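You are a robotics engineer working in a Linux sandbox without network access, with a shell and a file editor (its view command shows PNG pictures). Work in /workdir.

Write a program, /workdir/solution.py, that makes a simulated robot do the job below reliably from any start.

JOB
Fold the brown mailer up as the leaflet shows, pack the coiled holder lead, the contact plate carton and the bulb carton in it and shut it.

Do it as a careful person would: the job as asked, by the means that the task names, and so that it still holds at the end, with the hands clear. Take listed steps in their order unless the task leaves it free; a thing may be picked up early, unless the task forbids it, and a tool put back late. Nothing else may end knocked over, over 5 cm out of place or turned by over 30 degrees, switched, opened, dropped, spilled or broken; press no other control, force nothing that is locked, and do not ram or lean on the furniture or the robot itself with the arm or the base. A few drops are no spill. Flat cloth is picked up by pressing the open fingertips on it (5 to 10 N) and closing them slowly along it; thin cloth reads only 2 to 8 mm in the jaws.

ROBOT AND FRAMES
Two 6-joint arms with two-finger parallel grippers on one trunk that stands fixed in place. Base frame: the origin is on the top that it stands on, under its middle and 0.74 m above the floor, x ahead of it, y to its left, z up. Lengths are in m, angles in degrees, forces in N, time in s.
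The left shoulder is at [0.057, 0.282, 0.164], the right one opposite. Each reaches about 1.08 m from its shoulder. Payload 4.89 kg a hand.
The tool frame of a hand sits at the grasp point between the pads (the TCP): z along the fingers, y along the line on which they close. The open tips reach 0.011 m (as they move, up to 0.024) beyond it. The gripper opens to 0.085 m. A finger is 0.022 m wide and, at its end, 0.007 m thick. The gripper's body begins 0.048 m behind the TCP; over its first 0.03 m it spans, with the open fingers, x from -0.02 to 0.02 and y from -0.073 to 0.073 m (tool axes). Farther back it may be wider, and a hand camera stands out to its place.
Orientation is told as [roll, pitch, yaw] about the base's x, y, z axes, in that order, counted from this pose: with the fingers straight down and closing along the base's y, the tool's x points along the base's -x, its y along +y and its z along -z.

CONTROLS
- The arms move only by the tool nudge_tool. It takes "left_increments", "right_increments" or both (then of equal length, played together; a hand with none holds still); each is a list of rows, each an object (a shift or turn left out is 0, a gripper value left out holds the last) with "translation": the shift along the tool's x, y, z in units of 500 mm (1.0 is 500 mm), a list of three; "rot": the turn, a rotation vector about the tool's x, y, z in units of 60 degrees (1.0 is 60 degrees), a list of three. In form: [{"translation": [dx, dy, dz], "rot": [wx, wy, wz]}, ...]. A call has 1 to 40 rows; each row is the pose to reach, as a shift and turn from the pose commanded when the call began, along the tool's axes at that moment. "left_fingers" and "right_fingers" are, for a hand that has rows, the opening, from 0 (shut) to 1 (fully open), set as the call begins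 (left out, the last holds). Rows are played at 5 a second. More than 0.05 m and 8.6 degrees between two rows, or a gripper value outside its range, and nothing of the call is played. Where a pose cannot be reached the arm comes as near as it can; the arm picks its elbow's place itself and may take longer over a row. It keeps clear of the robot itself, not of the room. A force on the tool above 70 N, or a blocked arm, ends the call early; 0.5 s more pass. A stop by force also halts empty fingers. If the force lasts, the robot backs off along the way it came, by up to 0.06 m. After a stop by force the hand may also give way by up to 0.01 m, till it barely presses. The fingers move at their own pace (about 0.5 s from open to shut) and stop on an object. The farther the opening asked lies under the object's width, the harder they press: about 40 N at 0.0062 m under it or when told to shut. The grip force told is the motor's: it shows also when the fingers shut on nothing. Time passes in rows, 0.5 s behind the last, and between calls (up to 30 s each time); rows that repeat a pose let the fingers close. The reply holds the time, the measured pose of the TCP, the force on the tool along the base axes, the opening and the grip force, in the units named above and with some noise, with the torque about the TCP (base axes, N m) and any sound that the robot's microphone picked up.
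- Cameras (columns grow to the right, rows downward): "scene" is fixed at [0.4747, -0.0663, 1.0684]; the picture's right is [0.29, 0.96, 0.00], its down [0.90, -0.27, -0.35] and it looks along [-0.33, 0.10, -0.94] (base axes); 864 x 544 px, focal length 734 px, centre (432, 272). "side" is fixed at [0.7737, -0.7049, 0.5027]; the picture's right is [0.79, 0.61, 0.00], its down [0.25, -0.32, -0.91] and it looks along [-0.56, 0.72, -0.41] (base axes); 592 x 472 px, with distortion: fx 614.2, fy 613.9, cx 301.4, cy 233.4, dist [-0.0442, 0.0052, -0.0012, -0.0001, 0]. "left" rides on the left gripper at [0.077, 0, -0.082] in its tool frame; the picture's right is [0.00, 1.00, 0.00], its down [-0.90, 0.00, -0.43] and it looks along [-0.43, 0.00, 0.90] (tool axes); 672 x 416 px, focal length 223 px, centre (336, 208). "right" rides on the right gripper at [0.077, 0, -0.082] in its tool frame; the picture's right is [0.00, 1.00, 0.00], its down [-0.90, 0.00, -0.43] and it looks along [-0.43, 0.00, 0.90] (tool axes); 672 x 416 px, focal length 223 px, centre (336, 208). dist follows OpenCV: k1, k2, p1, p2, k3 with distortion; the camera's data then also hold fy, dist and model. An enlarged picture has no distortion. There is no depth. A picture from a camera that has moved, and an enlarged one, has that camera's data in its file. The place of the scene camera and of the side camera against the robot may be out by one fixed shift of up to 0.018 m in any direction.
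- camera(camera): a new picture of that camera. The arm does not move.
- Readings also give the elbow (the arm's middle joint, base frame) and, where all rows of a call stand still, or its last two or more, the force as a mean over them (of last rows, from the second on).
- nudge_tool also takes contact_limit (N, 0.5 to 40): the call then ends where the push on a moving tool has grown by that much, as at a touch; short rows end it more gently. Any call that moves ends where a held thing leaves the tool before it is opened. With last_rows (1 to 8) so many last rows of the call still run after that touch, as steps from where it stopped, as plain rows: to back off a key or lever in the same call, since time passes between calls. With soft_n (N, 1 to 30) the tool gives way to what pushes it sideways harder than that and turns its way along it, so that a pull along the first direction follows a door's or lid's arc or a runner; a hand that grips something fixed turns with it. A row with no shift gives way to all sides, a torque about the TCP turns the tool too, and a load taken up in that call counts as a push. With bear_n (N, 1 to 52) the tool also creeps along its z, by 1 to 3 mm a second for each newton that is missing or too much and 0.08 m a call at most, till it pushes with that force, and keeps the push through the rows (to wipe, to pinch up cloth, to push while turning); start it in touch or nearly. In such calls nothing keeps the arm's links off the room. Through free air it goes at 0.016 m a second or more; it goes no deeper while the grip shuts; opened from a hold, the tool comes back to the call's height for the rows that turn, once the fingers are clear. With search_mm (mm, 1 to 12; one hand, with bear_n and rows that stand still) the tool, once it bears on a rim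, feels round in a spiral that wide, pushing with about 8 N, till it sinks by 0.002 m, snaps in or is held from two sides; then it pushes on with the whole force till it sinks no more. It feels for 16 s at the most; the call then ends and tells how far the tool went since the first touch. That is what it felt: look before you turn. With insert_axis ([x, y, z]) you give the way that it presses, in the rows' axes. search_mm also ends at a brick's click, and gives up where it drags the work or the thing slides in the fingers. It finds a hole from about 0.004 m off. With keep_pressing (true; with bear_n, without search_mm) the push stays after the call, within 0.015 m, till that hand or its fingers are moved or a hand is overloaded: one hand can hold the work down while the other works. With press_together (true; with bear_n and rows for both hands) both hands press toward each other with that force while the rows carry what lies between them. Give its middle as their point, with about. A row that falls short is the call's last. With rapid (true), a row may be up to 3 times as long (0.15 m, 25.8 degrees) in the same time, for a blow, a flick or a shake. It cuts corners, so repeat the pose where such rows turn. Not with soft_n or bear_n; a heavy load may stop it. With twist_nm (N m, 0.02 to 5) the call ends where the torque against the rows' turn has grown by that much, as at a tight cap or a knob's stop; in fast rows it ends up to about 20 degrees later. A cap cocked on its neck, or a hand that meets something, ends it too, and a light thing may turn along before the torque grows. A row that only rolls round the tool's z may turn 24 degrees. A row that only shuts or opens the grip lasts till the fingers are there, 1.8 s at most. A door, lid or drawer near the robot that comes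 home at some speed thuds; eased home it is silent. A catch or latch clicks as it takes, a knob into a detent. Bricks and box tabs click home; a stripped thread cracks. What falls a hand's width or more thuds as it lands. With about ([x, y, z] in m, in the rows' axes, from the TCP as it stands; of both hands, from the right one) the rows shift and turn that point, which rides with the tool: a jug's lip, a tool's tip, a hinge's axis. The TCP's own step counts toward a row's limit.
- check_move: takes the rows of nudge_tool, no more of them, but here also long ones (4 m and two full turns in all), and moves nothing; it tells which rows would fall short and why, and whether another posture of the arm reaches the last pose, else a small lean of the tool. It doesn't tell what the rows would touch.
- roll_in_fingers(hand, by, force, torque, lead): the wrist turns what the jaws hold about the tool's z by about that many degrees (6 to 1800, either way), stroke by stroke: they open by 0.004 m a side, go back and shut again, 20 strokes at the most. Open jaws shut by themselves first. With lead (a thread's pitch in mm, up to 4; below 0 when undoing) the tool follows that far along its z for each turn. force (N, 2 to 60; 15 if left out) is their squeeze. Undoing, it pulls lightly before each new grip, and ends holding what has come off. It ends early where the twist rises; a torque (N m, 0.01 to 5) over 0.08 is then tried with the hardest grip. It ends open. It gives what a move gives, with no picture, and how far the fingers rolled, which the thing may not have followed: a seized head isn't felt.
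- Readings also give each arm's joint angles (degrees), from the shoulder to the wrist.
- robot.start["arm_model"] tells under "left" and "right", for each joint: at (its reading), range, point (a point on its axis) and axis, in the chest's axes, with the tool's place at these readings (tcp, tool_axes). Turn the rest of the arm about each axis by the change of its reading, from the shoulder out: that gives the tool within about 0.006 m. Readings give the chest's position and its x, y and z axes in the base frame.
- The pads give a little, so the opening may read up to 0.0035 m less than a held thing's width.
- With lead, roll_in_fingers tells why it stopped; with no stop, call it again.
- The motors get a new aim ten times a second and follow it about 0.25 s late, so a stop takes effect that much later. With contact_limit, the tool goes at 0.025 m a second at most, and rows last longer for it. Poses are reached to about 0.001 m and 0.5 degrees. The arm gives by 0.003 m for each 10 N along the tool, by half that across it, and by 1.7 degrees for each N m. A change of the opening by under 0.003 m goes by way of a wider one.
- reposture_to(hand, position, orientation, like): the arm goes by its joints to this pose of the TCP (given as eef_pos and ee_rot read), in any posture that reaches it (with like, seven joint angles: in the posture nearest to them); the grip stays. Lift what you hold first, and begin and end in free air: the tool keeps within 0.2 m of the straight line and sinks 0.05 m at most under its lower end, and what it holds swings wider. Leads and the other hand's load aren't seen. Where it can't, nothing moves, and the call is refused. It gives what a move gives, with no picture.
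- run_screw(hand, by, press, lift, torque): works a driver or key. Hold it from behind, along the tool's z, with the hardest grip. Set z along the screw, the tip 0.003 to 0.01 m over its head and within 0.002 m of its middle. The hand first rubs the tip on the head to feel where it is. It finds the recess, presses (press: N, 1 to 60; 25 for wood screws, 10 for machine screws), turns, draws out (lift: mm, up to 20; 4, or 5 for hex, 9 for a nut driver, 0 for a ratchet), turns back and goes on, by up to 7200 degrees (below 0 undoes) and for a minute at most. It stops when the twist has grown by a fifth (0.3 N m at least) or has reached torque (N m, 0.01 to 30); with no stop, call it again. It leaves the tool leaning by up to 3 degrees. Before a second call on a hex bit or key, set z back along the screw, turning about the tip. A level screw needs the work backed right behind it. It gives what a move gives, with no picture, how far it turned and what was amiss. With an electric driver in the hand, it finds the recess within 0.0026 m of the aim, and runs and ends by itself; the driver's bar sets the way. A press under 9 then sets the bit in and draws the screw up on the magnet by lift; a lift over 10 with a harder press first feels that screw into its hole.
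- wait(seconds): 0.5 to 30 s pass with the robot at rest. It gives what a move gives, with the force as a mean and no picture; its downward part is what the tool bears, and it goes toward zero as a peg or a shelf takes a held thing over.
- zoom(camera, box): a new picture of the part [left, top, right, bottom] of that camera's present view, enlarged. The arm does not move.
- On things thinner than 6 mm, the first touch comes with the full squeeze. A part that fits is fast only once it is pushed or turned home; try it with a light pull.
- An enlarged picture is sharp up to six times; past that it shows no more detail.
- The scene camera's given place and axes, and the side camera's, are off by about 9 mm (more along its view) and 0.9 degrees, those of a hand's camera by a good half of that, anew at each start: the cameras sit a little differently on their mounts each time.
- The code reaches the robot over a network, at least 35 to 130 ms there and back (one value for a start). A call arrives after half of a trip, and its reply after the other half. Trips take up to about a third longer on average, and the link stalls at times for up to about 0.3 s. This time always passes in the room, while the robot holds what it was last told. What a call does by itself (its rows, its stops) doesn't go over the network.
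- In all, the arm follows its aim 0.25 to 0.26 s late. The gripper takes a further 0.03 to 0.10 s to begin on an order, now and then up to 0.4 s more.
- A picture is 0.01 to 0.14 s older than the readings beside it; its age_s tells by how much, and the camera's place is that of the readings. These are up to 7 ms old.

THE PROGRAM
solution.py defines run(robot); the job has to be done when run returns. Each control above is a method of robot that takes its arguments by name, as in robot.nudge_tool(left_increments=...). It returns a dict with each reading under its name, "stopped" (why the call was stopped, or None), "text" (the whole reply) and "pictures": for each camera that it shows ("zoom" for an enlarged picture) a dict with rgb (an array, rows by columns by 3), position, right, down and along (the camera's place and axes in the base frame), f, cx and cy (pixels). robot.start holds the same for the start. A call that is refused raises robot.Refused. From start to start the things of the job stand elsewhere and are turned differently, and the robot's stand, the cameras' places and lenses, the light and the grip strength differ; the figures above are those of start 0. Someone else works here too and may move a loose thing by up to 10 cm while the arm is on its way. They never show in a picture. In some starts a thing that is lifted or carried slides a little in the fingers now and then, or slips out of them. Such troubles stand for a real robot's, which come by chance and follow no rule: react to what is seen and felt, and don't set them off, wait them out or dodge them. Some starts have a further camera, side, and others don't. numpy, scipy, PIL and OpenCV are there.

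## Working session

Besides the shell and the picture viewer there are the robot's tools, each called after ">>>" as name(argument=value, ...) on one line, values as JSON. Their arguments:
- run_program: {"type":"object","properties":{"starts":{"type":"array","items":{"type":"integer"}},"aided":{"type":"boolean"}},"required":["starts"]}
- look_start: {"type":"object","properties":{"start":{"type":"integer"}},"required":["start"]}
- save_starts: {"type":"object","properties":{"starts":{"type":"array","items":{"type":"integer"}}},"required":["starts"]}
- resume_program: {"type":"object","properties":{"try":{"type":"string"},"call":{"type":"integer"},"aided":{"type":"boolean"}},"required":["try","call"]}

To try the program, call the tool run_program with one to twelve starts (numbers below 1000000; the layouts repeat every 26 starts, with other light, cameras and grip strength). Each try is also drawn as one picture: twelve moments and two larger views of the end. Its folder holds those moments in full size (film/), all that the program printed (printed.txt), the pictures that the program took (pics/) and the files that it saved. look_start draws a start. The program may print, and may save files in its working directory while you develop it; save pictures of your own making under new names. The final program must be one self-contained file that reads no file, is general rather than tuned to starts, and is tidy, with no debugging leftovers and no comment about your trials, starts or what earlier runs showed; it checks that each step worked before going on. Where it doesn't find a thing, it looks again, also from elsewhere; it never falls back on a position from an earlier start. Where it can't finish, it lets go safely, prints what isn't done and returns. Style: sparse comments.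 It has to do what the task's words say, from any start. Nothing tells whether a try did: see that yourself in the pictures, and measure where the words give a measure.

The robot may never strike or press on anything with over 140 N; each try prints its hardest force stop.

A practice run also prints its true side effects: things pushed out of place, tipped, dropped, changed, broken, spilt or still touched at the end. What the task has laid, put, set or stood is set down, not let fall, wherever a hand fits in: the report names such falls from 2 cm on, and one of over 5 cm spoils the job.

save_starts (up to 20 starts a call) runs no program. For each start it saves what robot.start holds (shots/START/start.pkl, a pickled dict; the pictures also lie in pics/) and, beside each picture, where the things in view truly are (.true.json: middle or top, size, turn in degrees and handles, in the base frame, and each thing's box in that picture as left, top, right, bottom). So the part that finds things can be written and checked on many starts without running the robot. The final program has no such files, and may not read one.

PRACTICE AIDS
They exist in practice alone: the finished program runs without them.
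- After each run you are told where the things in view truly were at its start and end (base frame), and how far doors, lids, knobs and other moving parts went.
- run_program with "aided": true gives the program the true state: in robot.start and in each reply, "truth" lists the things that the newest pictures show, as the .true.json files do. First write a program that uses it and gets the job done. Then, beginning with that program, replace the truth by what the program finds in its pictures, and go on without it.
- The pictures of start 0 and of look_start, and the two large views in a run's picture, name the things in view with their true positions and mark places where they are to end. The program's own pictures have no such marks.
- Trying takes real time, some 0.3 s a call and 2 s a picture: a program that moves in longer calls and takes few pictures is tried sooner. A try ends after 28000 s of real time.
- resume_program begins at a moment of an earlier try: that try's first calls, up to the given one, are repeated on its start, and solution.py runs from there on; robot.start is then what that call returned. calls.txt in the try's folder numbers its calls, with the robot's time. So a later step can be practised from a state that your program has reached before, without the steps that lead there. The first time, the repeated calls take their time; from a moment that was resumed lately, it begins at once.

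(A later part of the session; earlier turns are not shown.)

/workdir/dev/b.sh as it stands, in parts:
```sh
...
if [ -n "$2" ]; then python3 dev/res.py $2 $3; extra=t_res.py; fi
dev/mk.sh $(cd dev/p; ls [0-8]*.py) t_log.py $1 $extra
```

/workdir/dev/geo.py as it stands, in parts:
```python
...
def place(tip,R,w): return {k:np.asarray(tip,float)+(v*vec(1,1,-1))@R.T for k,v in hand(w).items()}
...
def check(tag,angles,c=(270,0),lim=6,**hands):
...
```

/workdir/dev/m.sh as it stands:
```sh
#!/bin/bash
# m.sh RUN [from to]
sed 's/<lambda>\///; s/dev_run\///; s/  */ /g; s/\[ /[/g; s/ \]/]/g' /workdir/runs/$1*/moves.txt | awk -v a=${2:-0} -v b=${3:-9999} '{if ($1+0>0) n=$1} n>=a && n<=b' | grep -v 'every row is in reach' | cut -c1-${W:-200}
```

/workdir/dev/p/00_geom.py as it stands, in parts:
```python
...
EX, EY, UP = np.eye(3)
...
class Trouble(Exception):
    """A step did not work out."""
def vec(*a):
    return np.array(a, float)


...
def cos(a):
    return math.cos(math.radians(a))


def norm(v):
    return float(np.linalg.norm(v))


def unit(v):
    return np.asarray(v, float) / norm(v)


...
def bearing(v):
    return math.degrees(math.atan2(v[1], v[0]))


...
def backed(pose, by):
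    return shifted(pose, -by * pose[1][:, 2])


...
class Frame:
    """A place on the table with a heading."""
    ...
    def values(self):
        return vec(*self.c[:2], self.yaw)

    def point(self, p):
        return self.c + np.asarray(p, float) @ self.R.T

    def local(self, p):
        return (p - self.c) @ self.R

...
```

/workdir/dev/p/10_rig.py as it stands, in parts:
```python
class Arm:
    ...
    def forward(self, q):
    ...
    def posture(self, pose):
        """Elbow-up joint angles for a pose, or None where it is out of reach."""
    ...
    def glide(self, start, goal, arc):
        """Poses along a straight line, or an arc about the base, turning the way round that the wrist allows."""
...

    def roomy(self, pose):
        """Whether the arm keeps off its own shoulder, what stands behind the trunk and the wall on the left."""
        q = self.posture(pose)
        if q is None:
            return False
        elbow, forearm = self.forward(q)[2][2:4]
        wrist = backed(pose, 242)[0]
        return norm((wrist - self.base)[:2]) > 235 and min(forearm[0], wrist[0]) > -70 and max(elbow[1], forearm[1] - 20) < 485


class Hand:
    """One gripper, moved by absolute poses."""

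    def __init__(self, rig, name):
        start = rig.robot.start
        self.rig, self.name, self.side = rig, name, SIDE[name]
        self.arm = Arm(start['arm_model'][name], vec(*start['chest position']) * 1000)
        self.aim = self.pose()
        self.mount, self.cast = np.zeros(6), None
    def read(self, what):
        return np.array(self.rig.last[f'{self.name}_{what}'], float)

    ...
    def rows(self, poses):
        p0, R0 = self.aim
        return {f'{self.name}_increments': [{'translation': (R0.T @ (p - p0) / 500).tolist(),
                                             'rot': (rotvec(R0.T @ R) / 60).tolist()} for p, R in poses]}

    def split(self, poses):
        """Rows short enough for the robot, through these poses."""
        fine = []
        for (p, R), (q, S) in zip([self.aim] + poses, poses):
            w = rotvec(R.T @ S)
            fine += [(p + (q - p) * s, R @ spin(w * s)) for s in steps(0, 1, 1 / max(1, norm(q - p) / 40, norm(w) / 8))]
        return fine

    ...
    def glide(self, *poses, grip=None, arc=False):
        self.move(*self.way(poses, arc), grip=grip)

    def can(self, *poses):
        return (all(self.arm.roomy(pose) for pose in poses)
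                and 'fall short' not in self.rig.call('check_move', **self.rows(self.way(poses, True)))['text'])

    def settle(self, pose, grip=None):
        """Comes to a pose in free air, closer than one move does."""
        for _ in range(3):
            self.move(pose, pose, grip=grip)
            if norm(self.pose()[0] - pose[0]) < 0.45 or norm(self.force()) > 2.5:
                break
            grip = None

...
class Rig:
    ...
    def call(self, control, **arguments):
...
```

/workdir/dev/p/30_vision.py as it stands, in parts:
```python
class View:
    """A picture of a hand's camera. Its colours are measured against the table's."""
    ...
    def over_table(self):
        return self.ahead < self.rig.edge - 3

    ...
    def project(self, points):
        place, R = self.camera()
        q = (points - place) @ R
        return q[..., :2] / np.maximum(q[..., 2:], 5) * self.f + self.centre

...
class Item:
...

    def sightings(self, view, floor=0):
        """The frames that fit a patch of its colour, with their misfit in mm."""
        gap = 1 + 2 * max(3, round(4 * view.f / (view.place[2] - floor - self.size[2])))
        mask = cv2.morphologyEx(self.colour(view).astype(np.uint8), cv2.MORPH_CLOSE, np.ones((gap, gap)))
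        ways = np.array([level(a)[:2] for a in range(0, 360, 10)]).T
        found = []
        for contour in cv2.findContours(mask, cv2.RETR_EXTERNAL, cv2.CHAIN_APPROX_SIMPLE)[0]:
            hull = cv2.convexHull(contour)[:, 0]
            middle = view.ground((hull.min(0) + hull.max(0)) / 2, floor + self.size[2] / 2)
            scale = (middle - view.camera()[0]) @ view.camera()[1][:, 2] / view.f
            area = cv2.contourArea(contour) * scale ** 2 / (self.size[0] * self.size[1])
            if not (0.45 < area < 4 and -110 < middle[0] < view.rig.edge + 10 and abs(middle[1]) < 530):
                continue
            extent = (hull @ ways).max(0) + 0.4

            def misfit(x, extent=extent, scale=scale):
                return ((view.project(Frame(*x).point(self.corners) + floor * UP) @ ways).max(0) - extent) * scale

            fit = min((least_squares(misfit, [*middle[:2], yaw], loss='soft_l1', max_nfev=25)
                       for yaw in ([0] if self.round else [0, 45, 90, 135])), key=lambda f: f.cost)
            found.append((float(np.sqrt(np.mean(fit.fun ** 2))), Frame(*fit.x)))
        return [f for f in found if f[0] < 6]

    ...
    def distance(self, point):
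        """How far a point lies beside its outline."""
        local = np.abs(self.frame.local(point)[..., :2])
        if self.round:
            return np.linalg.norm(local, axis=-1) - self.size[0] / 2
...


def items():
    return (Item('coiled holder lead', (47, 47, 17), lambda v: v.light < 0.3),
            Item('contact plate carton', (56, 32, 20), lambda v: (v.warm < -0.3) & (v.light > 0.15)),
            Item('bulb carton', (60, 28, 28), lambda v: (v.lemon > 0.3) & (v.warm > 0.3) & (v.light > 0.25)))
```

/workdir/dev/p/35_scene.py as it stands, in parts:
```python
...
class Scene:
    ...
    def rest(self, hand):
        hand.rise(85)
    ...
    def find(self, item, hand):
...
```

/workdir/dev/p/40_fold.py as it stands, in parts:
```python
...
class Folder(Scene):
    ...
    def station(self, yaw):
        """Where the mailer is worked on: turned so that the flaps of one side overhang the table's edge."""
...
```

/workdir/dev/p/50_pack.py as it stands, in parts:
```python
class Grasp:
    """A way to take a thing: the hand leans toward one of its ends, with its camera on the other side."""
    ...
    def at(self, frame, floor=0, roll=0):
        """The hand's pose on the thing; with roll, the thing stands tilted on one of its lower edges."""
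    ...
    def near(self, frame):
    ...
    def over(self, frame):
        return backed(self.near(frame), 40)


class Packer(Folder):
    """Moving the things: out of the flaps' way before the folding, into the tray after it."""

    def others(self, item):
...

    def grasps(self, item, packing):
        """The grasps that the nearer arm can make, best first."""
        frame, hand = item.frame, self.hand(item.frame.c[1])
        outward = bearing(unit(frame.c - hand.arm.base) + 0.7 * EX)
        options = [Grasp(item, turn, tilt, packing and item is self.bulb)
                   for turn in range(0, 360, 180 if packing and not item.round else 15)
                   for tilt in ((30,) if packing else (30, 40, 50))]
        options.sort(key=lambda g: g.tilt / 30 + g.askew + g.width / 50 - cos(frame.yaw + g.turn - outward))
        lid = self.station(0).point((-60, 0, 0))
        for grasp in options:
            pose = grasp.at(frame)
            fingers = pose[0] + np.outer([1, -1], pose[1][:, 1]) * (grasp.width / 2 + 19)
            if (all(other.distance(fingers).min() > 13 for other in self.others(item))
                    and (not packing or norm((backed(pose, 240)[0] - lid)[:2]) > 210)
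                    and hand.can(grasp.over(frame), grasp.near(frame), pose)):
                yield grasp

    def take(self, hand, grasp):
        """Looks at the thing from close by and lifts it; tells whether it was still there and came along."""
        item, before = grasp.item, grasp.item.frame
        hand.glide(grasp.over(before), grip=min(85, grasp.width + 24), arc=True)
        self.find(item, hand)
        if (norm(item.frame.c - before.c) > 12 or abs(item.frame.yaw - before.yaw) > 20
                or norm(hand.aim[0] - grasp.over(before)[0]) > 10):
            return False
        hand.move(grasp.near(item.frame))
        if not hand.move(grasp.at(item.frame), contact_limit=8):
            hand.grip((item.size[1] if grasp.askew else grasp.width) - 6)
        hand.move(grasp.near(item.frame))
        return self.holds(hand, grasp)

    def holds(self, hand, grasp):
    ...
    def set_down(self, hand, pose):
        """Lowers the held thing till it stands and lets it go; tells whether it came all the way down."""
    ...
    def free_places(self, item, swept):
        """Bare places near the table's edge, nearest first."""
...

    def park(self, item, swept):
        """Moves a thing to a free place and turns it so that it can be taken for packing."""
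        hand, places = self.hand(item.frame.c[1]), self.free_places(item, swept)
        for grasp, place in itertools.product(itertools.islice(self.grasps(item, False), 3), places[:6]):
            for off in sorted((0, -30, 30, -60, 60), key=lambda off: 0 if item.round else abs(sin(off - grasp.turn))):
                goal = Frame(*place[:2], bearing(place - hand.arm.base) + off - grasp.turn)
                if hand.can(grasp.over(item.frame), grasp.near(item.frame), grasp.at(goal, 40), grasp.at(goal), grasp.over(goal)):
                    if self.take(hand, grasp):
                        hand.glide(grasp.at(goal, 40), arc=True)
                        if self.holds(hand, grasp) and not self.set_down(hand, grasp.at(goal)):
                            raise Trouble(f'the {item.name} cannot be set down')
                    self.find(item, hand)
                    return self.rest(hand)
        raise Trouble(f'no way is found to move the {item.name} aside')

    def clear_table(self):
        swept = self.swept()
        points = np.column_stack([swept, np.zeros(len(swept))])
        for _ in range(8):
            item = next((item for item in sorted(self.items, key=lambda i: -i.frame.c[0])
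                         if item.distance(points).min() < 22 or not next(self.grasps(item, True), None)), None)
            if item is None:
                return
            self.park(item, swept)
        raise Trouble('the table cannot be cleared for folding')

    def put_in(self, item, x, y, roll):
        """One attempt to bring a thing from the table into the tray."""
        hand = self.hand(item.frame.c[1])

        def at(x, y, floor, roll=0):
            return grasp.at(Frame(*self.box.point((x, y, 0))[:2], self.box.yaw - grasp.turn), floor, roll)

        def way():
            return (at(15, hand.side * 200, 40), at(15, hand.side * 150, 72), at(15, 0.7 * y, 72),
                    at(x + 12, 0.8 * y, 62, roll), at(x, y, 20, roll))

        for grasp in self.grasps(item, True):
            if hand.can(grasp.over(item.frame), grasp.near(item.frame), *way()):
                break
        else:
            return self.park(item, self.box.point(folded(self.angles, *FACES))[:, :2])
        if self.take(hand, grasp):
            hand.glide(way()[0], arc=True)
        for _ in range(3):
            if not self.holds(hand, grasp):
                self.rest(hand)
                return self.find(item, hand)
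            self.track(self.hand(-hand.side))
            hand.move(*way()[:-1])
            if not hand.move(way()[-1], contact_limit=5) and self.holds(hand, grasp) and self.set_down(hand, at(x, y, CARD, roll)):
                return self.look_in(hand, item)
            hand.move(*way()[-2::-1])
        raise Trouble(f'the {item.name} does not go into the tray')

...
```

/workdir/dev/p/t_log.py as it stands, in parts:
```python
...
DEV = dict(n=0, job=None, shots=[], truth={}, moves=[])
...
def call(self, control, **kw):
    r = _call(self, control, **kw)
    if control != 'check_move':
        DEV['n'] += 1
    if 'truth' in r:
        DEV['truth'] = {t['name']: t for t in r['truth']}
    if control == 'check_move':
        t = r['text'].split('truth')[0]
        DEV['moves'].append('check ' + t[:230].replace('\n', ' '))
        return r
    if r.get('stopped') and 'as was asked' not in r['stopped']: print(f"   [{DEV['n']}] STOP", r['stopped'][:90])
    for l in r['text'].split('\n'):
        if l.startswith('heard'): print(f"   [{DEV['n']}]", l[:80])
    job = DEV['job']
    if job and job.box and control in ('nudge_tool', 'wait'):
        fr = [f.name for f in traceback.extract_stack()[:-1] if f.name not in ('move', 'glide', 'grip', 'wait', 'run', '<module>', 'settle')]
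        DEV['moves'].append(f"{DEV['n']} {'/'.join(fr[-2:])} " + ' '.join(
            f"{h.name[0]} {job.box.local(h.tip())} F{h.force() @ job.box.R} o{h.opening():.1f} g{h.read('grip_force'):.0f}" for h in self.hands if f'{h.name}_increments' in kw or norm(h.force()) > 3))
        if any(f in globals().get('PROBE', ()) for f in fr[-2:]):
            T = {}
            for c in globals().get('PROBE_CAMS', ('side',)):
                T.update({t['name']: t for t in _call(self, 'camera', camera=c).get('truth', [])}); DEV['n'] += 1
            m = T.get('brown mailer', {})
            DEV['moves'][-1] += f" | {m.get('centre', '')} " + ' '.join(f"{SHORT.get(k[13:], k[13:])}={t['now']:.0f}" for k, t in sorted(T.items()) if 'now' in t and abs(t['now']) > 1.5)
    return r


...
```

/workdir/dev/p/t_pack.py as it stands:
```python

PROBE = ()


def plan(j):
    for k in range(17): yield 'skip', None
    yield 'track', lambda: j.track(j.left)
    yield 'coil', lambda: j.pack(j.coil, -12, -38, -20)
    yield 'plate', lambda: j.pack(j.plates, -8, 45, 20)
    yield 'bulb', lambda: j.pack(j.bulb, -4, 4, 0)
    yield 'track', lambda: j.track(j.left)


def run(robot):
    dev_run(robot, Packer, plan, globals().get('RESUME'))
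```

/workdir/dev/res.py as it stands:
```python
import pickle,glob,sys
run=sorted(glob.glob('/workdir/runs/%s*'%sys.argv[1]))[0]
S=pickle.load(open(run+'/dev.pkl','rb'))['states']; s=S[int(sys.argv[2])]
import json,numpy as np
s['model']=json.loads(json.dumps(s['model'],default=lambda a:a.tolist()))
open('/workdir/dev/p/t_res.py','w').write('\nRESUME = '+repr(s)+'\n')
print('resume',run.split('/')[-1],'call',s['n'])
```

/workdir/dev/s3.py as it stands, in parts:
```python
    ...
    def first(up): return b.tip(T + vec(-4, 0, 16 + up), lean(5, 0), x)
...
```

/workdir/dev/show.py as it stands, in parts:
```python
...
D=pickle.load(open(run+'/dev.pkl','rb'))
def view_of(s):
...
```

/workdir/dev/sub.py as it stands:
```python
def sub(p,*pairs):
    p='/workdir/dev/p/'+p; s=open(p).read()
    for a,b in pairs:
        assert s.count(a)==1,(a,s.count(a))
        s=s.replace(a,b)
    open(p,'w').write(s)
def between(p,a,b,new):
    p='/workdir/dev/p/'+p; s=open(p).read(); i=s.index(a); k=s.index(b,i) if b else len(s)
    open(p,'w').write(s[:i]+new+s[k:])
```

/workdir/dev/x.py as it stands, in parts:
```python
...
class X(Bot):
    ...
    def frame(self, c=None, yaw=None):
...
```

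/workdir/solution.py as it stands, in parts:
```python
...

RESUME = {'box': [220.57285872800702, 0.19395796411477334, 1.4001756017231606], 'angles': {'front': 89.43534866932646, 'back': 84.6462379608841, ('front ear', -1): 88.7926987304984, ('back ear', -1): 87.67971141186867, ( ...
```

```bash
cd /workdir; W=170 dev/m.sh 060; cat dev/show.py; python3 - <<'E'
import pickle,cv2,numpy as np
d=pickle.load(open('/workdir/runs/060_start18/dev.pkl','rb'))
ims=[s['pic']['rgb'][...,::-1] for s in d['shots']]
print([s['n'] for s in d['shots']])
ims=ims[-4:]
while len(ims)<4: ims.append(ims[0]*0)
cv2.imwrite('/tmp/a.png',np.vstack([np.hstack(ims[:2]),np.hstack(ims[2:4])]))
E
```

```text
273 free_places/rest l [134.6 262.3 150.2] F[-0.7 0.3 -0.1] o85.2 g0
check left hand would fall short: row 8, 9 (row 8: the arm would meet the robot's body; short by 0.014 m and 0.0 degrees; no clear posture reaches the last pose from here
check left hand would fall short: row 3, 4, 5, 6, 7, 8, 9 (row 3: the arm would meet the other arm; short by 0.007 m and 2.0 degrees; another posture of the arm reaches t
check left hand would fall short: row 4, 5, 6, 7, 8, 9 (row 4: the arm would meet the other arm; short by 0.036 m and 11.0 degrees; another posture of the arm reaches the
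check left hand would fall short: row 5, 6, 7, 8 (row 5: the arm would meet the other arm; short by 0.048 m and 14.0 degrees; another posture of the arm reaches the last 
check left hand would fall short: row 9 (row 9: the arm would meet the robot's body; short by 0.028 m and 0.0 degrees; no clear posture reaches the last pose from here; i
275 park/take l [-155.4 247.5 76.1] F[-0.9 0.1 0.4] o85.2 g0
277 park/take l [-173.7 270.3 50.9] F[0.5 0.8 -0.1] o85.2 g0
278 park/take l [-187.4 297. 15.7] F[-0.3 0.3 -0.1] o85.2 g0
279 park/take l [-188.4 300.5 11.8] F[-0.5 0.6 4.8] o63.0 g37
280 park/take l [-176.1 277.4 46.3] F[-0.6 -0.8 -0.2] o63.0 g38
281 put_in/park l [-33. 288.9 48.7] F[-0.7 -0.5 -1.2] o63.0 g38
282 park/set_down l [-35.2 290.4 11.8] F[-0. -0.1 0.8] o63.0 g37
283 park/set_down l [-33.8 290.7 13.] F[0.3 0.1 0.1] o71.0 g0
284 park/set_down l [29.4 302.9 68.6] F[0.4 -0.6 -0.6] o71.0 g0
286 rest/rise l [30.4 304. 85.3] F[0.3 -0.3 -0.8] o71.0 g0
287 park/rest l [135.1 262.7 149.2] F[-0. -0.8 0.1] o85.3 g0
check left hand would fall short: row 21, 22, 23, 24, 25, 26, 27, 28, 29, 30, 31 (row 21: the arm would meet the other arm; short by 0.016 m and 0.0 degrees; no clear pos
288 free_places/rest l [134.6 262.2 149.3] F[-0.3 -0.3 0.3] o85.3 g0
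290 park/take l [-6.1 266.7 89.5] F[0.3 0.1 -1.1] o56.6 g0
292 look_round/rest l [133.5 261. 151.] F[-0.6 -0.3 -0.1] o85.2 g0
294 look_round/fly l [98.7 114.4 246.1] F[0. 0.6 1.] o85.2 g0
"""show.py RUN n1,n2,.. [cols width] : overlays of the fit on logged shots"""
exec(open('/workdir/dev/off.py').read())
run=sorted(glob.glob('/workdir/runs/*'),key=os.path.getmtime)[-1] if sys.argv[1]=='-' else sorted(glob.glob('/workdir/runs/%s*'%sys.argv[1]))[0]
D=pickle.load(open(run+'/dev.pkl','rb'))
def view_of(s):
    rig=types.SimpleNamespace(edge=s['edge']); h=types.SimpleNamespace(name=s['hand'],mount=s['mount'],cast=s['cast'])
    return View(rig,s['pic'],h)
if __name__=='__main__':
    want=[int(a) for a in sys.argv[2].split(',')] if sys.argv[2]!='all' else [s['n'] for s in D['shots'] if s['box'] is not None]
    cols,w=(int(sys.argv[3]),int(sys.argv[4])) if len(sys.argv)>3 else (2,800)
    ims=[]
    for s in D['shots']:
        if s['n'] in want:
            v=view_of(s)
            f,a,ag,db=fit_mailer([v],Frame(*s['box']),s['angles'],[k for k,x in s['angles'].items() if x])
            im=cv2.resize(draw(v,s['pic'],f,a),(w,w*416//672),interpolation=cv2.INTER_AREA); cv2.putText(im,f"{s['n']} {s['hand']} {ag:.2f}",(5,18),0,.6,(0,255,255),2); ims.append(im)
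    while len(ims)%cols: ims.append(ims[0]*0)
    cv2.imwrite('/tmp/a.png',np.vstack([np.hstack(ims[r:r+cols]) for r in range(0,len(ims),cols)]))
[274, 276, 285, 289, 291, 293]
```

View /tmp/a.png

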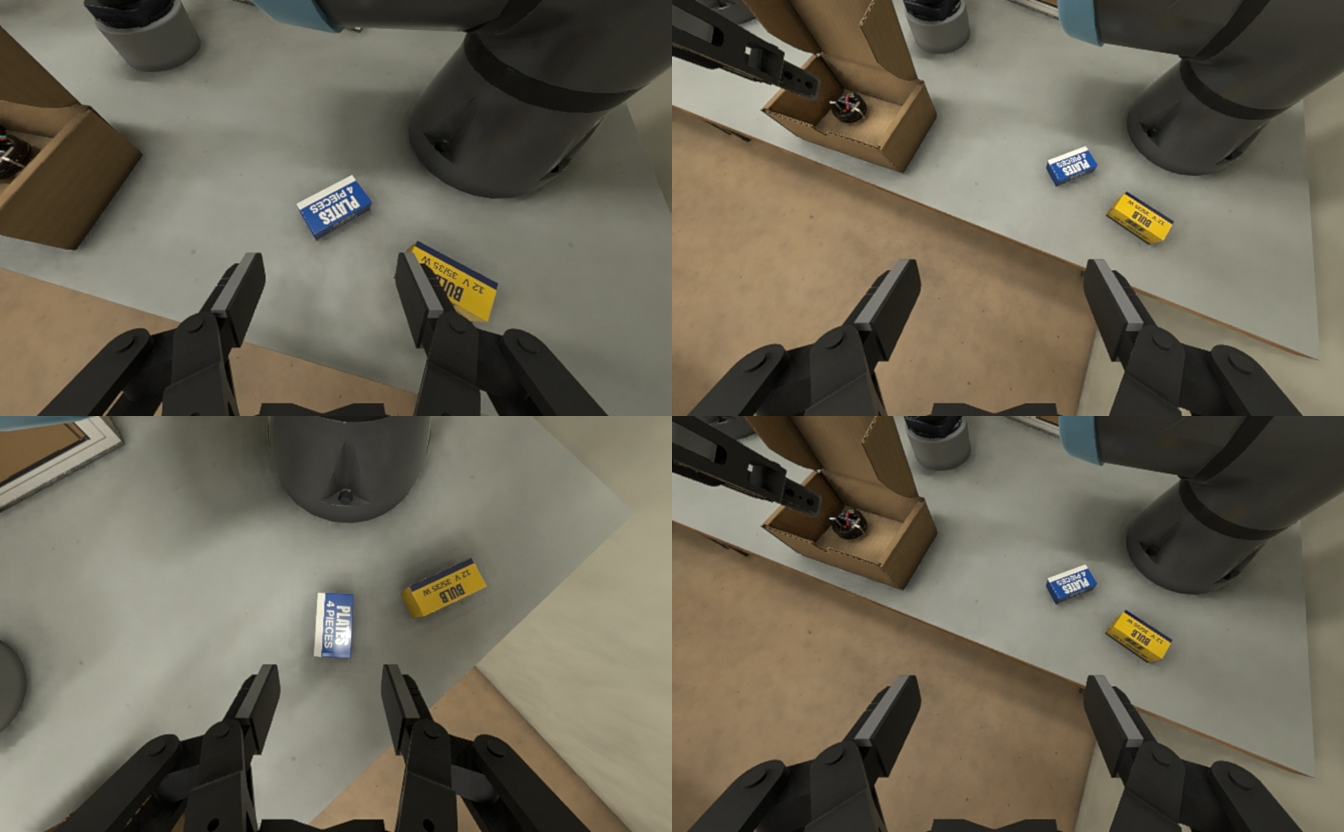

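```bash
cd /workdir; tail -12 runs/059_start18/calls.txt | cut -c1-150; cat > /tmp/g.py <<'E'
import sys; sys.argv=['','060']
src=open('/workdir/dev/show.py').read().split("if __name__")[0]; exec(src)
out=[]
for s in D['shots']:
    if s['n'] not in (276,285,291): continue
    v=view_of(s); c=v.project(vec(*s['truth']['contact plate carton']['centre'])*1000).astype(int)
    sl=np.s_[c[1]-50:c[1]+50,c[0]-50:c[0]+50]
    g=lambda a,lo,hi: np.dstack([np.uint8(np.clip((a[sl]-lo)/(hi-lo),0,1)*255)]*3)
    out.append(np.hstack([s['pic']['rgb'][sl][...,::-1],g(v.warm,-.6,.6),g(v.light,0,2),g(items()[1].colour(v)*1.,0,1),g((v.light>1.3)*1.,0,1)]))
    print(np.percentile(v.light[v.table&v.over_table()],[50,90,99,99.9]),v.light[sl].max())
cv2.imwrite('/tmp/a.png',cv2.resize(np.vstack(out),None,fx=2.4,fy=2.4,interpolation=cv2.INTER_NEAREST))
E
python3 /tmp/g.py
```

```text
270 473.9 s nudge_tool
271 474.0 s camera
272 474.1 s camera
273 474.7 s camera
274 478.1 s nudge_tool
275 478.9 s nudge_tool
276 478.9 s camera
277 479.0 s check_move
278 479.1 s check_move
279 479.2 s check_move
280 479.3 s camera
281 479.4 s camera
[1.   1.22 1.3  1.8 ] 1.8499199
[0.98 1.18 1.25 1.72] 1.7567419
[0.96 1.18 1.24 1.68] 1.7880653
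```

View /tmp/a.png

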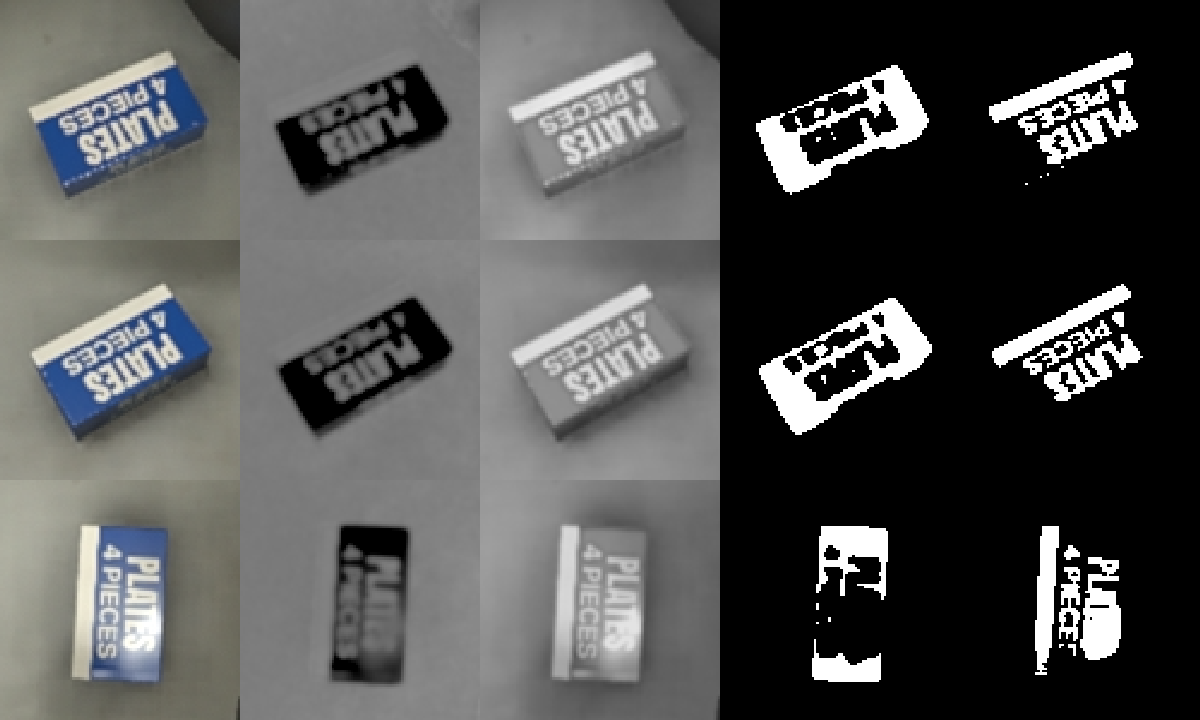

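```bash
cd /workdir; python3 - <<'E'
exec(open('dev/sub.py').read())
sub('30_vision.py',
("""        mask = cv2.morphologyEx(self.colour(view).astype(np.uint8), cv2.MORPH_CLOSE, np.ones((gap, gap)))
""","""        mask = self.colour(view).astype(np.uint8)
        if not self.round:
            mask |= cv2.dilate(mask, np.ones((3 * gap, 3 * gap))) & (view.light > 1.45) & (np.abs(view.warm) < 0.3)
        mask = cv2.morphologyEx(mask, cv2.MORPH_CLOSE, np.ones((gap, gap)))
"""),
('''a patch of its colour, with their misfit in mm."""''','''a patch of its colour, white print and glare included, with their misfit in mm."""'''),
("lambda v: v.light < 0.3)","lambda v: (v.light < 0.3) & (v.warm < 0.45))"),
("(v.warm < -0.3) & (v.light > 0.15)","(v.warm < -0.25) & (v.light > 0.15)"),
("def sightings(self, view, floor=0):","def sightings(self, view):"),
("(view.place[2] - floor - self.size[2])","(view.place[2] - self.size[2])"),
("/ 2, floor + self.size[2] / 2)","/ 2, self.size[2] / 2)"),
(".point(self.corners) + floor * UP)",".point(self.corners))"))
sub('t_log.py',("""    if control != 'check_move':
        DEV['n'] += 1
""","""    DEV['n'] += 1
"""))
E
cat > dev/items_eval.py <<'E'
"""items_eval.py RUN.. : item detection on all logged shots against truth"""
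exec(open('/workdir/dev/off.py').read())
tot={}
for r in sys.argv[1:]:
  for run in sorted(glob.glob(f'/workdir/runs/{r}*')):
    if not os.path.exists(run+'/dev.pkl'): continue
    for s in pickle.load(open(run+'/dev.pkl','rb'))['shots']:
        if s['cast'] is None: continue
        v=View(types.SimpleNamespace(edge=s['edge']),s['pic'],types.SimpleNamespace(name=s['hand'],mount=s['mount'],cast=s['cast']))
        for it in items():
            t=s['truth'].get(it.name); f=it.sightings(v)
            if not t:
                if f: print(run[-11:],s['n'],it.name[:5],'FALSE',[(round(m,1),g.values()) for m,g in f])
                continue
            c=vec(*t['centre'])*1000; good=[(m,g) for m,g in f if norm((g.c-c)[:2])<12]; px=v.project(c)
            if len(good)<len(f): print(run[-11:],s['n'],it.name[:5],'EXTRA',[(round(m,1),g.values()) for m,g in f],c)
            if good:
                m,g=good[0]; tot.setdefault(it.name,[]).append((norm((g.c-c)[:2]),0 if it.round else abs((g.yaw-t['yaw']+90)%180-90),m))
            elif 60<px[0]<610 and 40<px[1]<250 and norm(c-v.place)<330: print(run[-11:],s['n'],it.name[:5],'MISS',px.round(),round(norm(c-v.place)))
for k,a in tot.items(): print(k,len(a),np.median(a,0),np.max(a,0))
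E
python3 dev/items_eval.py 055 057 059 060; python3 dev/res.py 059 19; sed -i "s/('top', -1): [0-9.]*/('top', -1): 90/; s/('top', 1): [0-9.]*/('top', 1): 90/; s/'n': 272/'n': 274/" dev/p/t_res.py; dev/mk.sh $(cd dev/p; ls [0-8]*.py) t_log.py t_pack.py t_res.py
```

```text
055_start18 145 coile EXTRA [(5.9, array([ 79.08, 372.84,  42.83]))] [  54. -284.    9.]
055_start18 252 coile EXTRA [(5.9, array([ 64.13, 387.41, -21.21]))] [  54. -284.    9.]
057_start18 266 coile EXTRA [(0.9, array([ 182.1 , -289.63,   -6.06])), (4.7, array([  85.81, -400.82,    1.73]))] [ 183. -290.    9.]
057_start18 269 coile EXTRA [(1.0, array([ 182.71, -290.05,   -7.38])), (5.2, array([  83.71, -399.41,   -6.36]))] [ 183. -290.    9.]
057_start18 289 coile MISS [293. 182.] 226
059_start18 270 coile MISS [292. 183.] 227
059_start18 274 coile EXTRA [(3.9, array([ 203.08,  -47.8 , -136.69]))] [209. -37.  12.]
060_start18 289 coile EXTRA [(4.6, array([203.57, -51.52, -92.92]))] [210. -40.  12.]
060_start18 293 coile EXTRA [(4.2, array([203.49, -52.16, -31.53]))] [210. -40.  12.]
contact plate carton 19 [ 2.38 11.16  3.91] [ 3.64 13.75  5.91]
bulb carton 16 [1.22 3.68 3.04] [1.78 3.9  3.14]
coiled holder lead 15 [1.73 0.   1.13] [11.31  0.    5.9 ]
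resume 059_start18 call 272
built
```

>>> resume_program(try="059_start18", call=274, aided=true)

```text
start 18: the program ran to its end; ended at 647 s after 153 calls; force stops 0; side effects: none; picture: runs/061_start18/film.png
truly, at the start (base frame, m): brown mailer middle [0.15, 0.033, 0.002], turned 121.0 degrees; coiled holder lead middle [0.054, -0.284, 0.009], turned -71.0 degrees; brown mailer inside top [0.147, 0.031, 0.003], turned 121.0 degrees; contact plate carton middle [0.028, 0.292, 0.01], turned -122.0 degrees; bulb carton middle [0.224, 0.384, 0.014], turned -107.0 degrees; brown mailer left front ear middle [0.269, -0.016, 0.002], turned to -0.0 degrees (shut 90.0, open 0.0); brown mailer front wall middle [0.218, 0.073, 0.002], turned to 0.0 degrees (shut 90.0, open 0.0); brown mailer left outer wall middle [0.206, -0.063, 0.002], turned to -0.0 degrees (shut 90.0, open 0.0); brown mailer left wall top middle [0.222, -0.089, 0.002], turned to -0.0 degrees (shut 90.0, open 0.0); brown mailer left inner wall middle [0.237, -0.115, 0.002], turned to -0.0 degrees (shut 90.0, open 0.0); brown mailer right front ear middle [0.165, 0.16, 0.002], turned to -0.0 degrees (shut 90.0, open 0.0); brown mailer left back ear middle [0.135, -0.095, 0.002], turned to 0.0 degrees (shut 90.0, open 0.0); brown mailer right outer wall middle [0.094, 0.128, 0.002], turned to -0.0 degrees (shut 90.0, open 0.0)
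truly, at the end (base frame, m): brown mailer middle [0.272, 0.013, 0.002], turned 66.0 degrees; coiled holder lead middle [0.242, -0.016, 0.012], turned 158.0 degrees; brown mailer inside top [0.269, 0.015, 0.003], turned 66.0 degrees; contact plate carton middle [0.28, 0.055, 0.013], turned -24.0 degrees; bulb carton middle [0.244, 0.391, 0.014], turned -160.0 degrees; brown mailer right lid wing middle [0.267, 0.093, 0.108], turned to 93.6 degrees (shut 90.0, open 0.0); brown mailer right wall top middle [0.305, 0.087, 0.056], turned to 91.5 degrees (shut 90.0, open 0.0); brown mailer right outer wall middle [0.306, 0.09, 0.029], turned to 89.5 degrees (shut 90.0, open 0.0); brown mailer right back ear middle [0.277, 0.099, 0.029], turned to 89.4 degrees (shut 90.0, open 0.0); brown mailer right inner wall middle [0.303, 0.083, 0.03], turned to 87.7 degrees (shut 90.0, open 0.0); brown mailer left wall top middle [0.24, -0.06, 0.057], turned to 85.3 degrees (shut 90.0, open 0.0); brown mailer left outer wall middle [0.239, -0.063, 0.029], turned to 89.5 degrees (shut 90.0, open 0.0); brown mailer tuck flap middle [0.218, 0.037, 0.18], turned to 1.2 degrees (shut 90.0, open 0.0); brown mailer left inner wall middle [0.242, -0.057, 0.03], turned to 93.9 degrees (shut 90.0, open 0.0); brown mailer lid middle [0.22, 0.036, 0.106], turned to 0.5 degrees (shut 90.0, open 0.0); brown mailer left lid wing middle [0.21, -0.037, 0.108], turned to 93.3 degrees (shut 90.0, open 0.0)
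truly, parts that move: brown mailer left front ear turns from 90 (shut) to 0 (open) degrees: -0 at the start, -0 to 89.4 on the way, 89.4 at the end; brown mailer front wall turns from 90 (shut) to 0 (open) degrees: 0 at the start, 0 to 90.2 on the way, 90.2 at the end; brown mailer left outer wall turns from 90 (shut) to 0 (open) degrees: -0 at the start, -0 to 89.5 on the way, 89.5 at the end; brown mailer left wall top turns from 90 (shut) to 0 (open) degrees: -0 at the start, -0 to 85.3 on the way, 85.3 at the end; brown mailer left inner wall turns from 90 (shut) to 0 (open) degrees: -0 at the start, -0 to 93.9 on the way, 93.9 at the end; brown mailer right front ear turns from 90 (shut) to 0 (open) degrees: -0 at the start, -0 to -0 on the way, -0 at the end; brown mailer left back ear turns from 90 (shut) to 0 (open) degrees: 0 at the start, 0 to 89.4 on the way, 89.4 at the end; brown mailer right outer wall turns from 90 (shut) to 0 (open) degrees: -0 at the start, -0 to 89.5 on the way, 89.5 at the end
 at call 274
   [284] spot conta l1 [ 28.2 291.2  58. ]   true (array([ 28., 292.,  10.]), -122.0)
   [293] spot conta l1 [162.1 295.7 -15.2]   true (array([163., 296.,  10.]), -15.0)
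   [299] spot conta l1 [161.9 295.6 -15. ]   true (array([163., 296.,  10.]), -15.0)
   [306] fit r2 [271.9  12.1 -23.4] d [ 51.3  11.9 -24.8] agree 0.90 [0.7 0.5 0.5] front=89 back=87 fe-=89 be-=88 outer-=90 top-=90 inner-=93 lid=0 fe+=89 be+=89 outer+=89 top+=90 inner+=90 wing+=96 wing-=97
        true [0.272, 0.013, 0.002] -24.0 rbe=89 rw=94 rt=92 ro=90 ri=88 B=87 F=90 lw=93 lt=85
   [314] fit r2 [271.7  12.1 -24. ] d [-0.2 -0.  -0.6] agree 0.91 [0.7 0.4 0.2] front=91 back=88 fe-=89 be-=88 outer-=90 top-=90 inner-=93 lid=-1 fe+=89 be+=89 outer+=89 top+=90 inner+=90 wing+=95 wing-=97
        true [0.272, 0.013, 0.002] -24.0 F=90 lw=93 rw=94 lt=85 rt=92 li=94 ri=88 lo=90 ro=90
   [315] spot conta l1 [280.3  55.8 -23.5] local [-9.9 43.4] true (array([280.,  55.,  13.]), -24.0)
== 20 bulb at call 316
   [324] spot bulb  l1 None   true (array([224., 384.,  14.]), -107.0)
   [333] spot bulb  l4 [222.8 382.6  74.3]   true (array([224., 384.,  14.]), -107.0)
   [334] spot bulb  l1 [224.3 383.1  76.4]   true (array([224., 384.,  14.]), -107.0)
   [343] spot bulb  l1 [226.5 383.   76.3]   true (array([224., 384.,  14.]), -107.0)
   [352] spot bulb  l1 [243.7 388.8  20.7]   true (array([244., 392.,  14.]), -161.0)
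   [361] spot bulb  l1 [243.8 388.8  20.4]   true (array([244., 392.,  14.]), -161.0)
   [370] spot bulb  l1 [244.1 389.4  21. ]   true (array([244., 392.,  14.]), -159.0)
   [379] spot bulb  l1 [243.8 390.   21. ]   true (array([244., 392.,  14.]), -159.0)
   [388] spot bulb  l1 [242.7 390.9  20.9]   true (array([243., 394.,  14.]), -159.0)
   [397] spot bulb  l1 [242.5 390.9  21.1]   true (array([243., 394.,  14.]), -159.0)
   [406] spot bulb  l1 [244.4 390.   20.5]   true (array([244., 393.,  14.]), -159.0)
   [415] spot bulb  l1 [244.1 390.5  20.4]   true (array([244., 393.,  14.]), -159.0)
   [424] spot bulb  l1 [244.3 388.7  21.1]   true (array([244., 391.,  14.]), -160.0)
Traceback (most recent call last):
  File "solution.py", line 1187, in dev_run
    step()
    ~~~~^^
  File "solution.py", line 1204, in <lambda>
    yield 'bulb', lambda: j.pack(j.bulb, -4, 4, 0)
                          ~~~~~~^^^^^^^^^^^^^^^^^^
  File "solution.py", line 1082, in pack
    raise Trouble(f'the {item.name} is not in the tray')
<run_path>.Trouble: the bulb carton is not in the tray
```

```bash
cd /workdir; W=150 dev/m.sh 061 274 365; python3 - <<'E'
import pickle,cv2,numpy as np
d=pickle.load(open('/workdir/runs/061_start18/dev.pkl','rb'))
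ims=[s['pic']['rgb'][...,::-1] for s in d['shots'] if s['n'] in (284,293,315,324)]
cv2.imwrite('/tmp/a.png',np.vstack([np.hstack(ims[:2]),np.hstack(ims[2:4])]))
E
```

```text
275 free_places/rest l [134. 261.2 150.1] F[0.5 -1. 0.2] o85.2 g0
check left hand would fall short: row 8, 9 (row 8: the arm would meet the robot's body; short by 0.014 m and 0.0 degrees; no clear posture reaches the
check left hand would fall short: row 7, 8, 9 (row 7: the arm would meet the robot's body; short by 0.021 m and 9.0 degrees; another posture of the ar
283 park/take l [-183.1 238.9 74.5] F[0.8 -0.5 -0.8] o79.8 g0
285 park/take l [-187.8 268.4 51.6] F[-0.1 -0.7 0.5] o79.8 g0
286 park/take l [-184.8 297.1 15.4] F[-0.3 0.3 -0.1] o79.8 g0
287 park/take l [-184.4 302.5 9.4] F[-0.1 -0.2 0.4] o32.9 g22
288 park/take l [-185.4 276.7 42.4] F[-0.9 -0.8 0.] o31.6 g19
289 put_in/park l [-37.6 293. 51.9] F[-0.4 0.2 0.3] o31.6 g19
290 park/set_down l [-36.9 292.6 18.] F[-0.8 -0.4 -0.3] o31.6 g19
291 park/set_down l [-36.3 292.4 18.6] F[0.1 -0.1 0.1] o38.7 g0
292 park/set_down l [27.2 274. 64.2] F[0. 0.2 0.3] o38.7 g0
294 rest/rise l [26.4 274.3 84.9] F[0.5 0.2 0.2] o38.7 g0
295 park/rest l [136.3 261.5 149.5] F[-0.8 0.2 -0.5] o85.1 g0
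298 put_in/take l [-19.5 287.4 90.8] F[0.8 -0.3 0.4] o56.3 g0
300 put_in/take l [-37.7 292.3 53.9] F[0.6 0.2 -0.7] o56.3 g0
301 put_in/take l [-54.9 297.6 14.9] F[-0.8 -0.6 -0.2] o56.3 g0
302 put_in/take l [-55.9 297.6 10.8] F[0.1 -0.2 2.9] o31.7 g19
303 put_in/take l [-38.4 293. 53.8] F[-0.2 -0.1 -0.9] o31.7 g18
304 pack/put_in l [9.1 200.4 49.4] F[-0.1 -0.2 0.] o31.7 g18
307 pack/put_in l [-0.8 31.6 76.5] F[0.2 0.4 -0.4] o31.7 g18
308 pack/put_in l [-12.2 41.1 34.6] F[0.8 0.4 -1.4] o31.7 g18
309 put_in/set_down l [-14.7 39.9 18.3] F[1. -0.5 0.8] o31.7 g18
310 put_in/set_down l [-14.2 39.6 19.] F[0.1 0. 0.1] o38.7 g0
311 put_in/set_down l [29. 14.5 87.2] F[-0.3 0.2 0.3] o38.7 g0
312 put_in/look_in l [42.4 0.7 112.5] F[-0.4 0.2 -0.3] o59.3 g0
316 pack/rest l [-34.6 263.3 149.4] F[-0.6 -0.5 -0.1] o85.4 g0
317 free_places/rest l [-31.3 262.7 150.1] F[0.5 0.2 -0.2] o85.4 g0
323 park/take l [-158.2 323. 93.8] F[-0.1 0.2 0.1] o85.4 g0
325 look_round/rest l [-33.7 263.2 148.2] F[0.1 -0.3 0.2] o85.4 g0
327 look_round/fly l [17.7 39.2 246.7] F[0. -1.3 -1.2] o85.4 g0
329 look_round/fly l [-7.1 26.9 244.3] F[-0.2 -0.5 0.4] o85.4 g0
331 look_round/fly l [-15. -50.5 248.7] F[0.3 0. 0.4] o85.4 g0
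333 look_round/rest l [-32.9 261.3 148.5] F[-0.3 -0.3 -1.1] o85.4 g0
335 park/rest l [-32.2 262.4 149.9] F[0.8 0.7 0.3] o85.4 g0
336 free_places/rest l [-32.2 262.4 149.8] F[0. 0.4 -0.2] o85.4 g0
342 park/take l [-157.7 328.2 94.2] F[0.7 -0.1 -0.6] o85.4 g0
344 park/take l [-175.6 323.1 59.4] F[-0. -0.7 -0.4] o85.4 g0
345 park/take l [-194.1 320.1 16.3] F[0.9 -0.8 -0.2] o85.4 g0
346 park/take l [-196.8 320.2 10.1] F[0.7 0.3 1.7] o60.1 g19
347 park/take l [-181.1 322.8 51.2] F[0.2 -0.5 -0.9] o60.1 g18
348 put_in/park l [-180.7 337.7 50.6] F[-0.8 -0.4 -0.1] o60.1 g18
349 park/set_down l [-181.5 337.3 10.1] F[-0.7 0.3 -0.7] o60.1 g19
350 park/set_down l [-180.9 336.7 11.4] F[0.1 0.1 0.2] o67.1 g0
351 park/set_down l [-151.6 307.4 85.7] F[0.4 0.5 0.1] o67.1 g0
353 park/rest l [-32.5 262.6 149.3] F[-0.2 0.8 0.] o85.6 g0
354 free_places/rest l [-32.7 262.6 149.2] F[-0.2 -0.6 0.4] o85.6 g0
360 park/take l [-152.6 308.7 92.9] F[-0.1 -0.6 0.3] o85.6 g0
362 park/take l [-167.5 320.4 59.1] F[0. 0. 0.2] o85.6 g0
363 park/take l [-179.8 334. 15.8] F[-0.6 -0.3 -0.7] o85.6 g0
364 park/take l [-181.9 336.1 9.9] F[0.3 -0.3 0.] o59.4 g16
365 park/take l [-169. 325.1 53.] F[-0.4 -0.2 -0.3] o59.4 g17
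```

View /tmp/a.png

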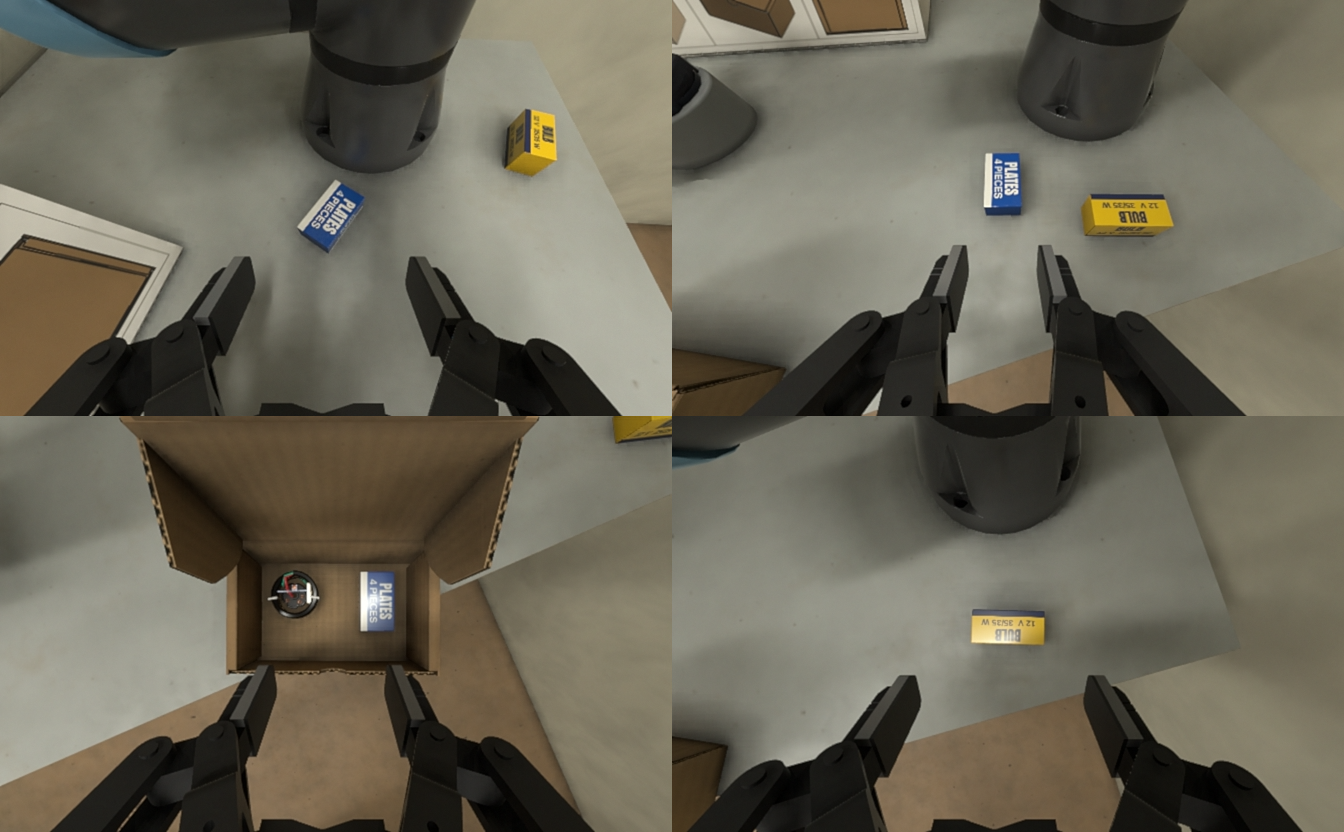

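```bash
cd /workdir
python3 - <<'E'
exec(open('dev/sub.py').read())
between('10_rig.py',"    def roomy(self","class Hand:",'''    def roomy(self, pose, box=None):
        """Whether the arm keeps off its shoulder, the things behind the trunk, the wall on the left and a standing lid."""
        q = self.posture(pose)
        if q is None:
            return False
        elbow, forearm, cuff = self.forward(q)[2][2:5]
        points = np.array([forearm, cuff] + [backed(pose, by)[0] for by in (0, 80, 160, 242)])
        if box and np.linalg.norm(np.maximum(np.abs(box.local(points) + 45 * EX) - (35, 75, 210), 0), axis=1).min() < 95:
            return False
        return norm((points[-1] - self.base)[:2]) > 235 and points[:, 0].min() > -70 and max(elbow[1], forearm[1] - 20) < 485


''')
between('10_rig.py',"    def can(self","    def settle(",'''    def can(self, *poses, box=None, then=()):
        """Whether the hand can swing through the poses, off the lid of a box, and then go straight through some more."""
        if not all(self.arm.roomy(pose, box) for pose in poses):
            return False
        way = self.way(poses, True)
        return (all(self.arm.roomy(pose, box) for pose in way)
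                and 'fall short' not in self.rig.call('check_move', **self.rows(way + list(then)))['text'])

''')
between('50_pack.py',"    def grasps(self","    def take(self",'''    def standing(self):
        return self.box if 'back' in self.angles else None

    def grasps(self, item, frame, packing):
        """The grasps for which the nearer arm has room, best first."""
        arm = self.hand(frame.c[1]).arm
        outward, box = bearing(unit(frame.c - arm.base) + 0.7 * EX), self.standing() or (packing and self.station(0))
        options = [Grasp(item, turn, tilt, packing and item is self.bulb)
                   for turn in range(0, 360, 180 if packing and not item.round else 15)
                   for tilt in ((30,) if packing else (30, 40, 50))]
        for grasp in sorted(options, key=lambda g: g.tilt / 30 + g.askew + g.width / 50 - cos(frame.yaw + g.turn - outward)):
            pose = grasp.at(frame)
            fingers = pose[0] + np.outer([1, -1], pose[1][:, 1]) * (grasp.width / 2 + 19)
            if (all(other.distance(fingers).min() > 13 for other in self.others(item))
                    and all(arm.roomy(p, box) for p in grasp.way(frame))):
                yield grasp

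    def ready(self, item, frame):
        """Whether a thing at this frame can be taken for packing."""
        return any(self.hand(frame.c[1]).can(*grasp.way(frame)) for grasp in self.grasps(item, frame, True))

''')
between('50_pack.py',"    def park(self","    def clear_table(",'''    def park(self, item, swept):
        """Moves a thing to a free place and turns it so that it can be taken for packing."""
        hand, places, box = self.hand(item.frame.c[1]), self.free_places(item, swept), self.standing()
        grasps = (grasp for grasp in self.grasps(item, item.frame, False) if hand.can(*grasp.way(item.frame), box=box))
        for grasp in itertools.islice(grasps, 4):
            for place, off in itertools.product(places[:8], (0, -20, 20, -40, 40, -60, 60)):
                goal = Frame(*place[:2], bearing(place - hand.arm.base) + off - grasp.turn)
                if self.ready(item, goal) and hand.can(*grasp.way(item.frame)[:2], grasp.at(goal, 40), *grasp.way(goal)[::-2], box=box):
                    if self.take(hand, grasp):
                        hand.glide(grasp.at(goal, 40), arc=True)
                        if self.holds(hand, grasp) and not self.set_down(hand, grasp.at(goal)):
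                            raise Trouble(f'the {item.name} cannot be set down')
                    self.find(item, hand)
                    return self.rest(hand)
        raise Trouble(f'no way is found to move the {item.name} aside')

''')
sub('50_pack.py',
("or not next(self.grasps(item, True), None)), None)","or not self.ready(item, item.frame)), None)"),
("""        for grasp in self.grasps(item, True):
            if hand.can(grasp.over(item.frame), grasp.near(item.frame), *way()):
""","""        for grasp in self.grasps(item, item.frame, True):
            if hand.can(*grasp.way(item.frame), way()[0], box=self.box, then=way()[1:]):
"""),
("""        return backed(self.near(frame), 40)
""","""        return backed(self.near(frame), 40)

    def way(self, frame):
        return self.over(frame), self.near(frame), self.at(frame)
"""))
sub('30_vision.py',("(view.light > 1.45) & (np.abs(view.warm) < 0.3)","(view.light > 1.45) & (view.lemon < 0.3)"))
E
python3 dev/items_eval.py 061; python3 dev/res.py 059 19; sed -i "s/('top', -1): [0-9.]*/('top', -1): 90/; s/('top', 1): [0-9.]*/('top', 1): 90/; s/'n': 272/'n': 274/" dev/p/t_res.py; dev/mk.sh $(cd dev/p; ls [0-8]*.py) t_log.py t_pack.py t_res.py
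```

```text
061_start18 276 coile EXTRA [(3.8, array([ 202.86,  -47.88, -159.82]))] [209. -37.  12.]
061_start18 313 coile MISS [295. 179.] 230
061_start18 315 coile MISS [295. 179.] 230
contact plate carton 9 [0.95 0.54 1.94] [ 6.6  11.34  3.82]
bulb carton 25 [2.3  1.71 2.73] [3.22 7.82 3.38]
resume 059_start18 call 272
built
```

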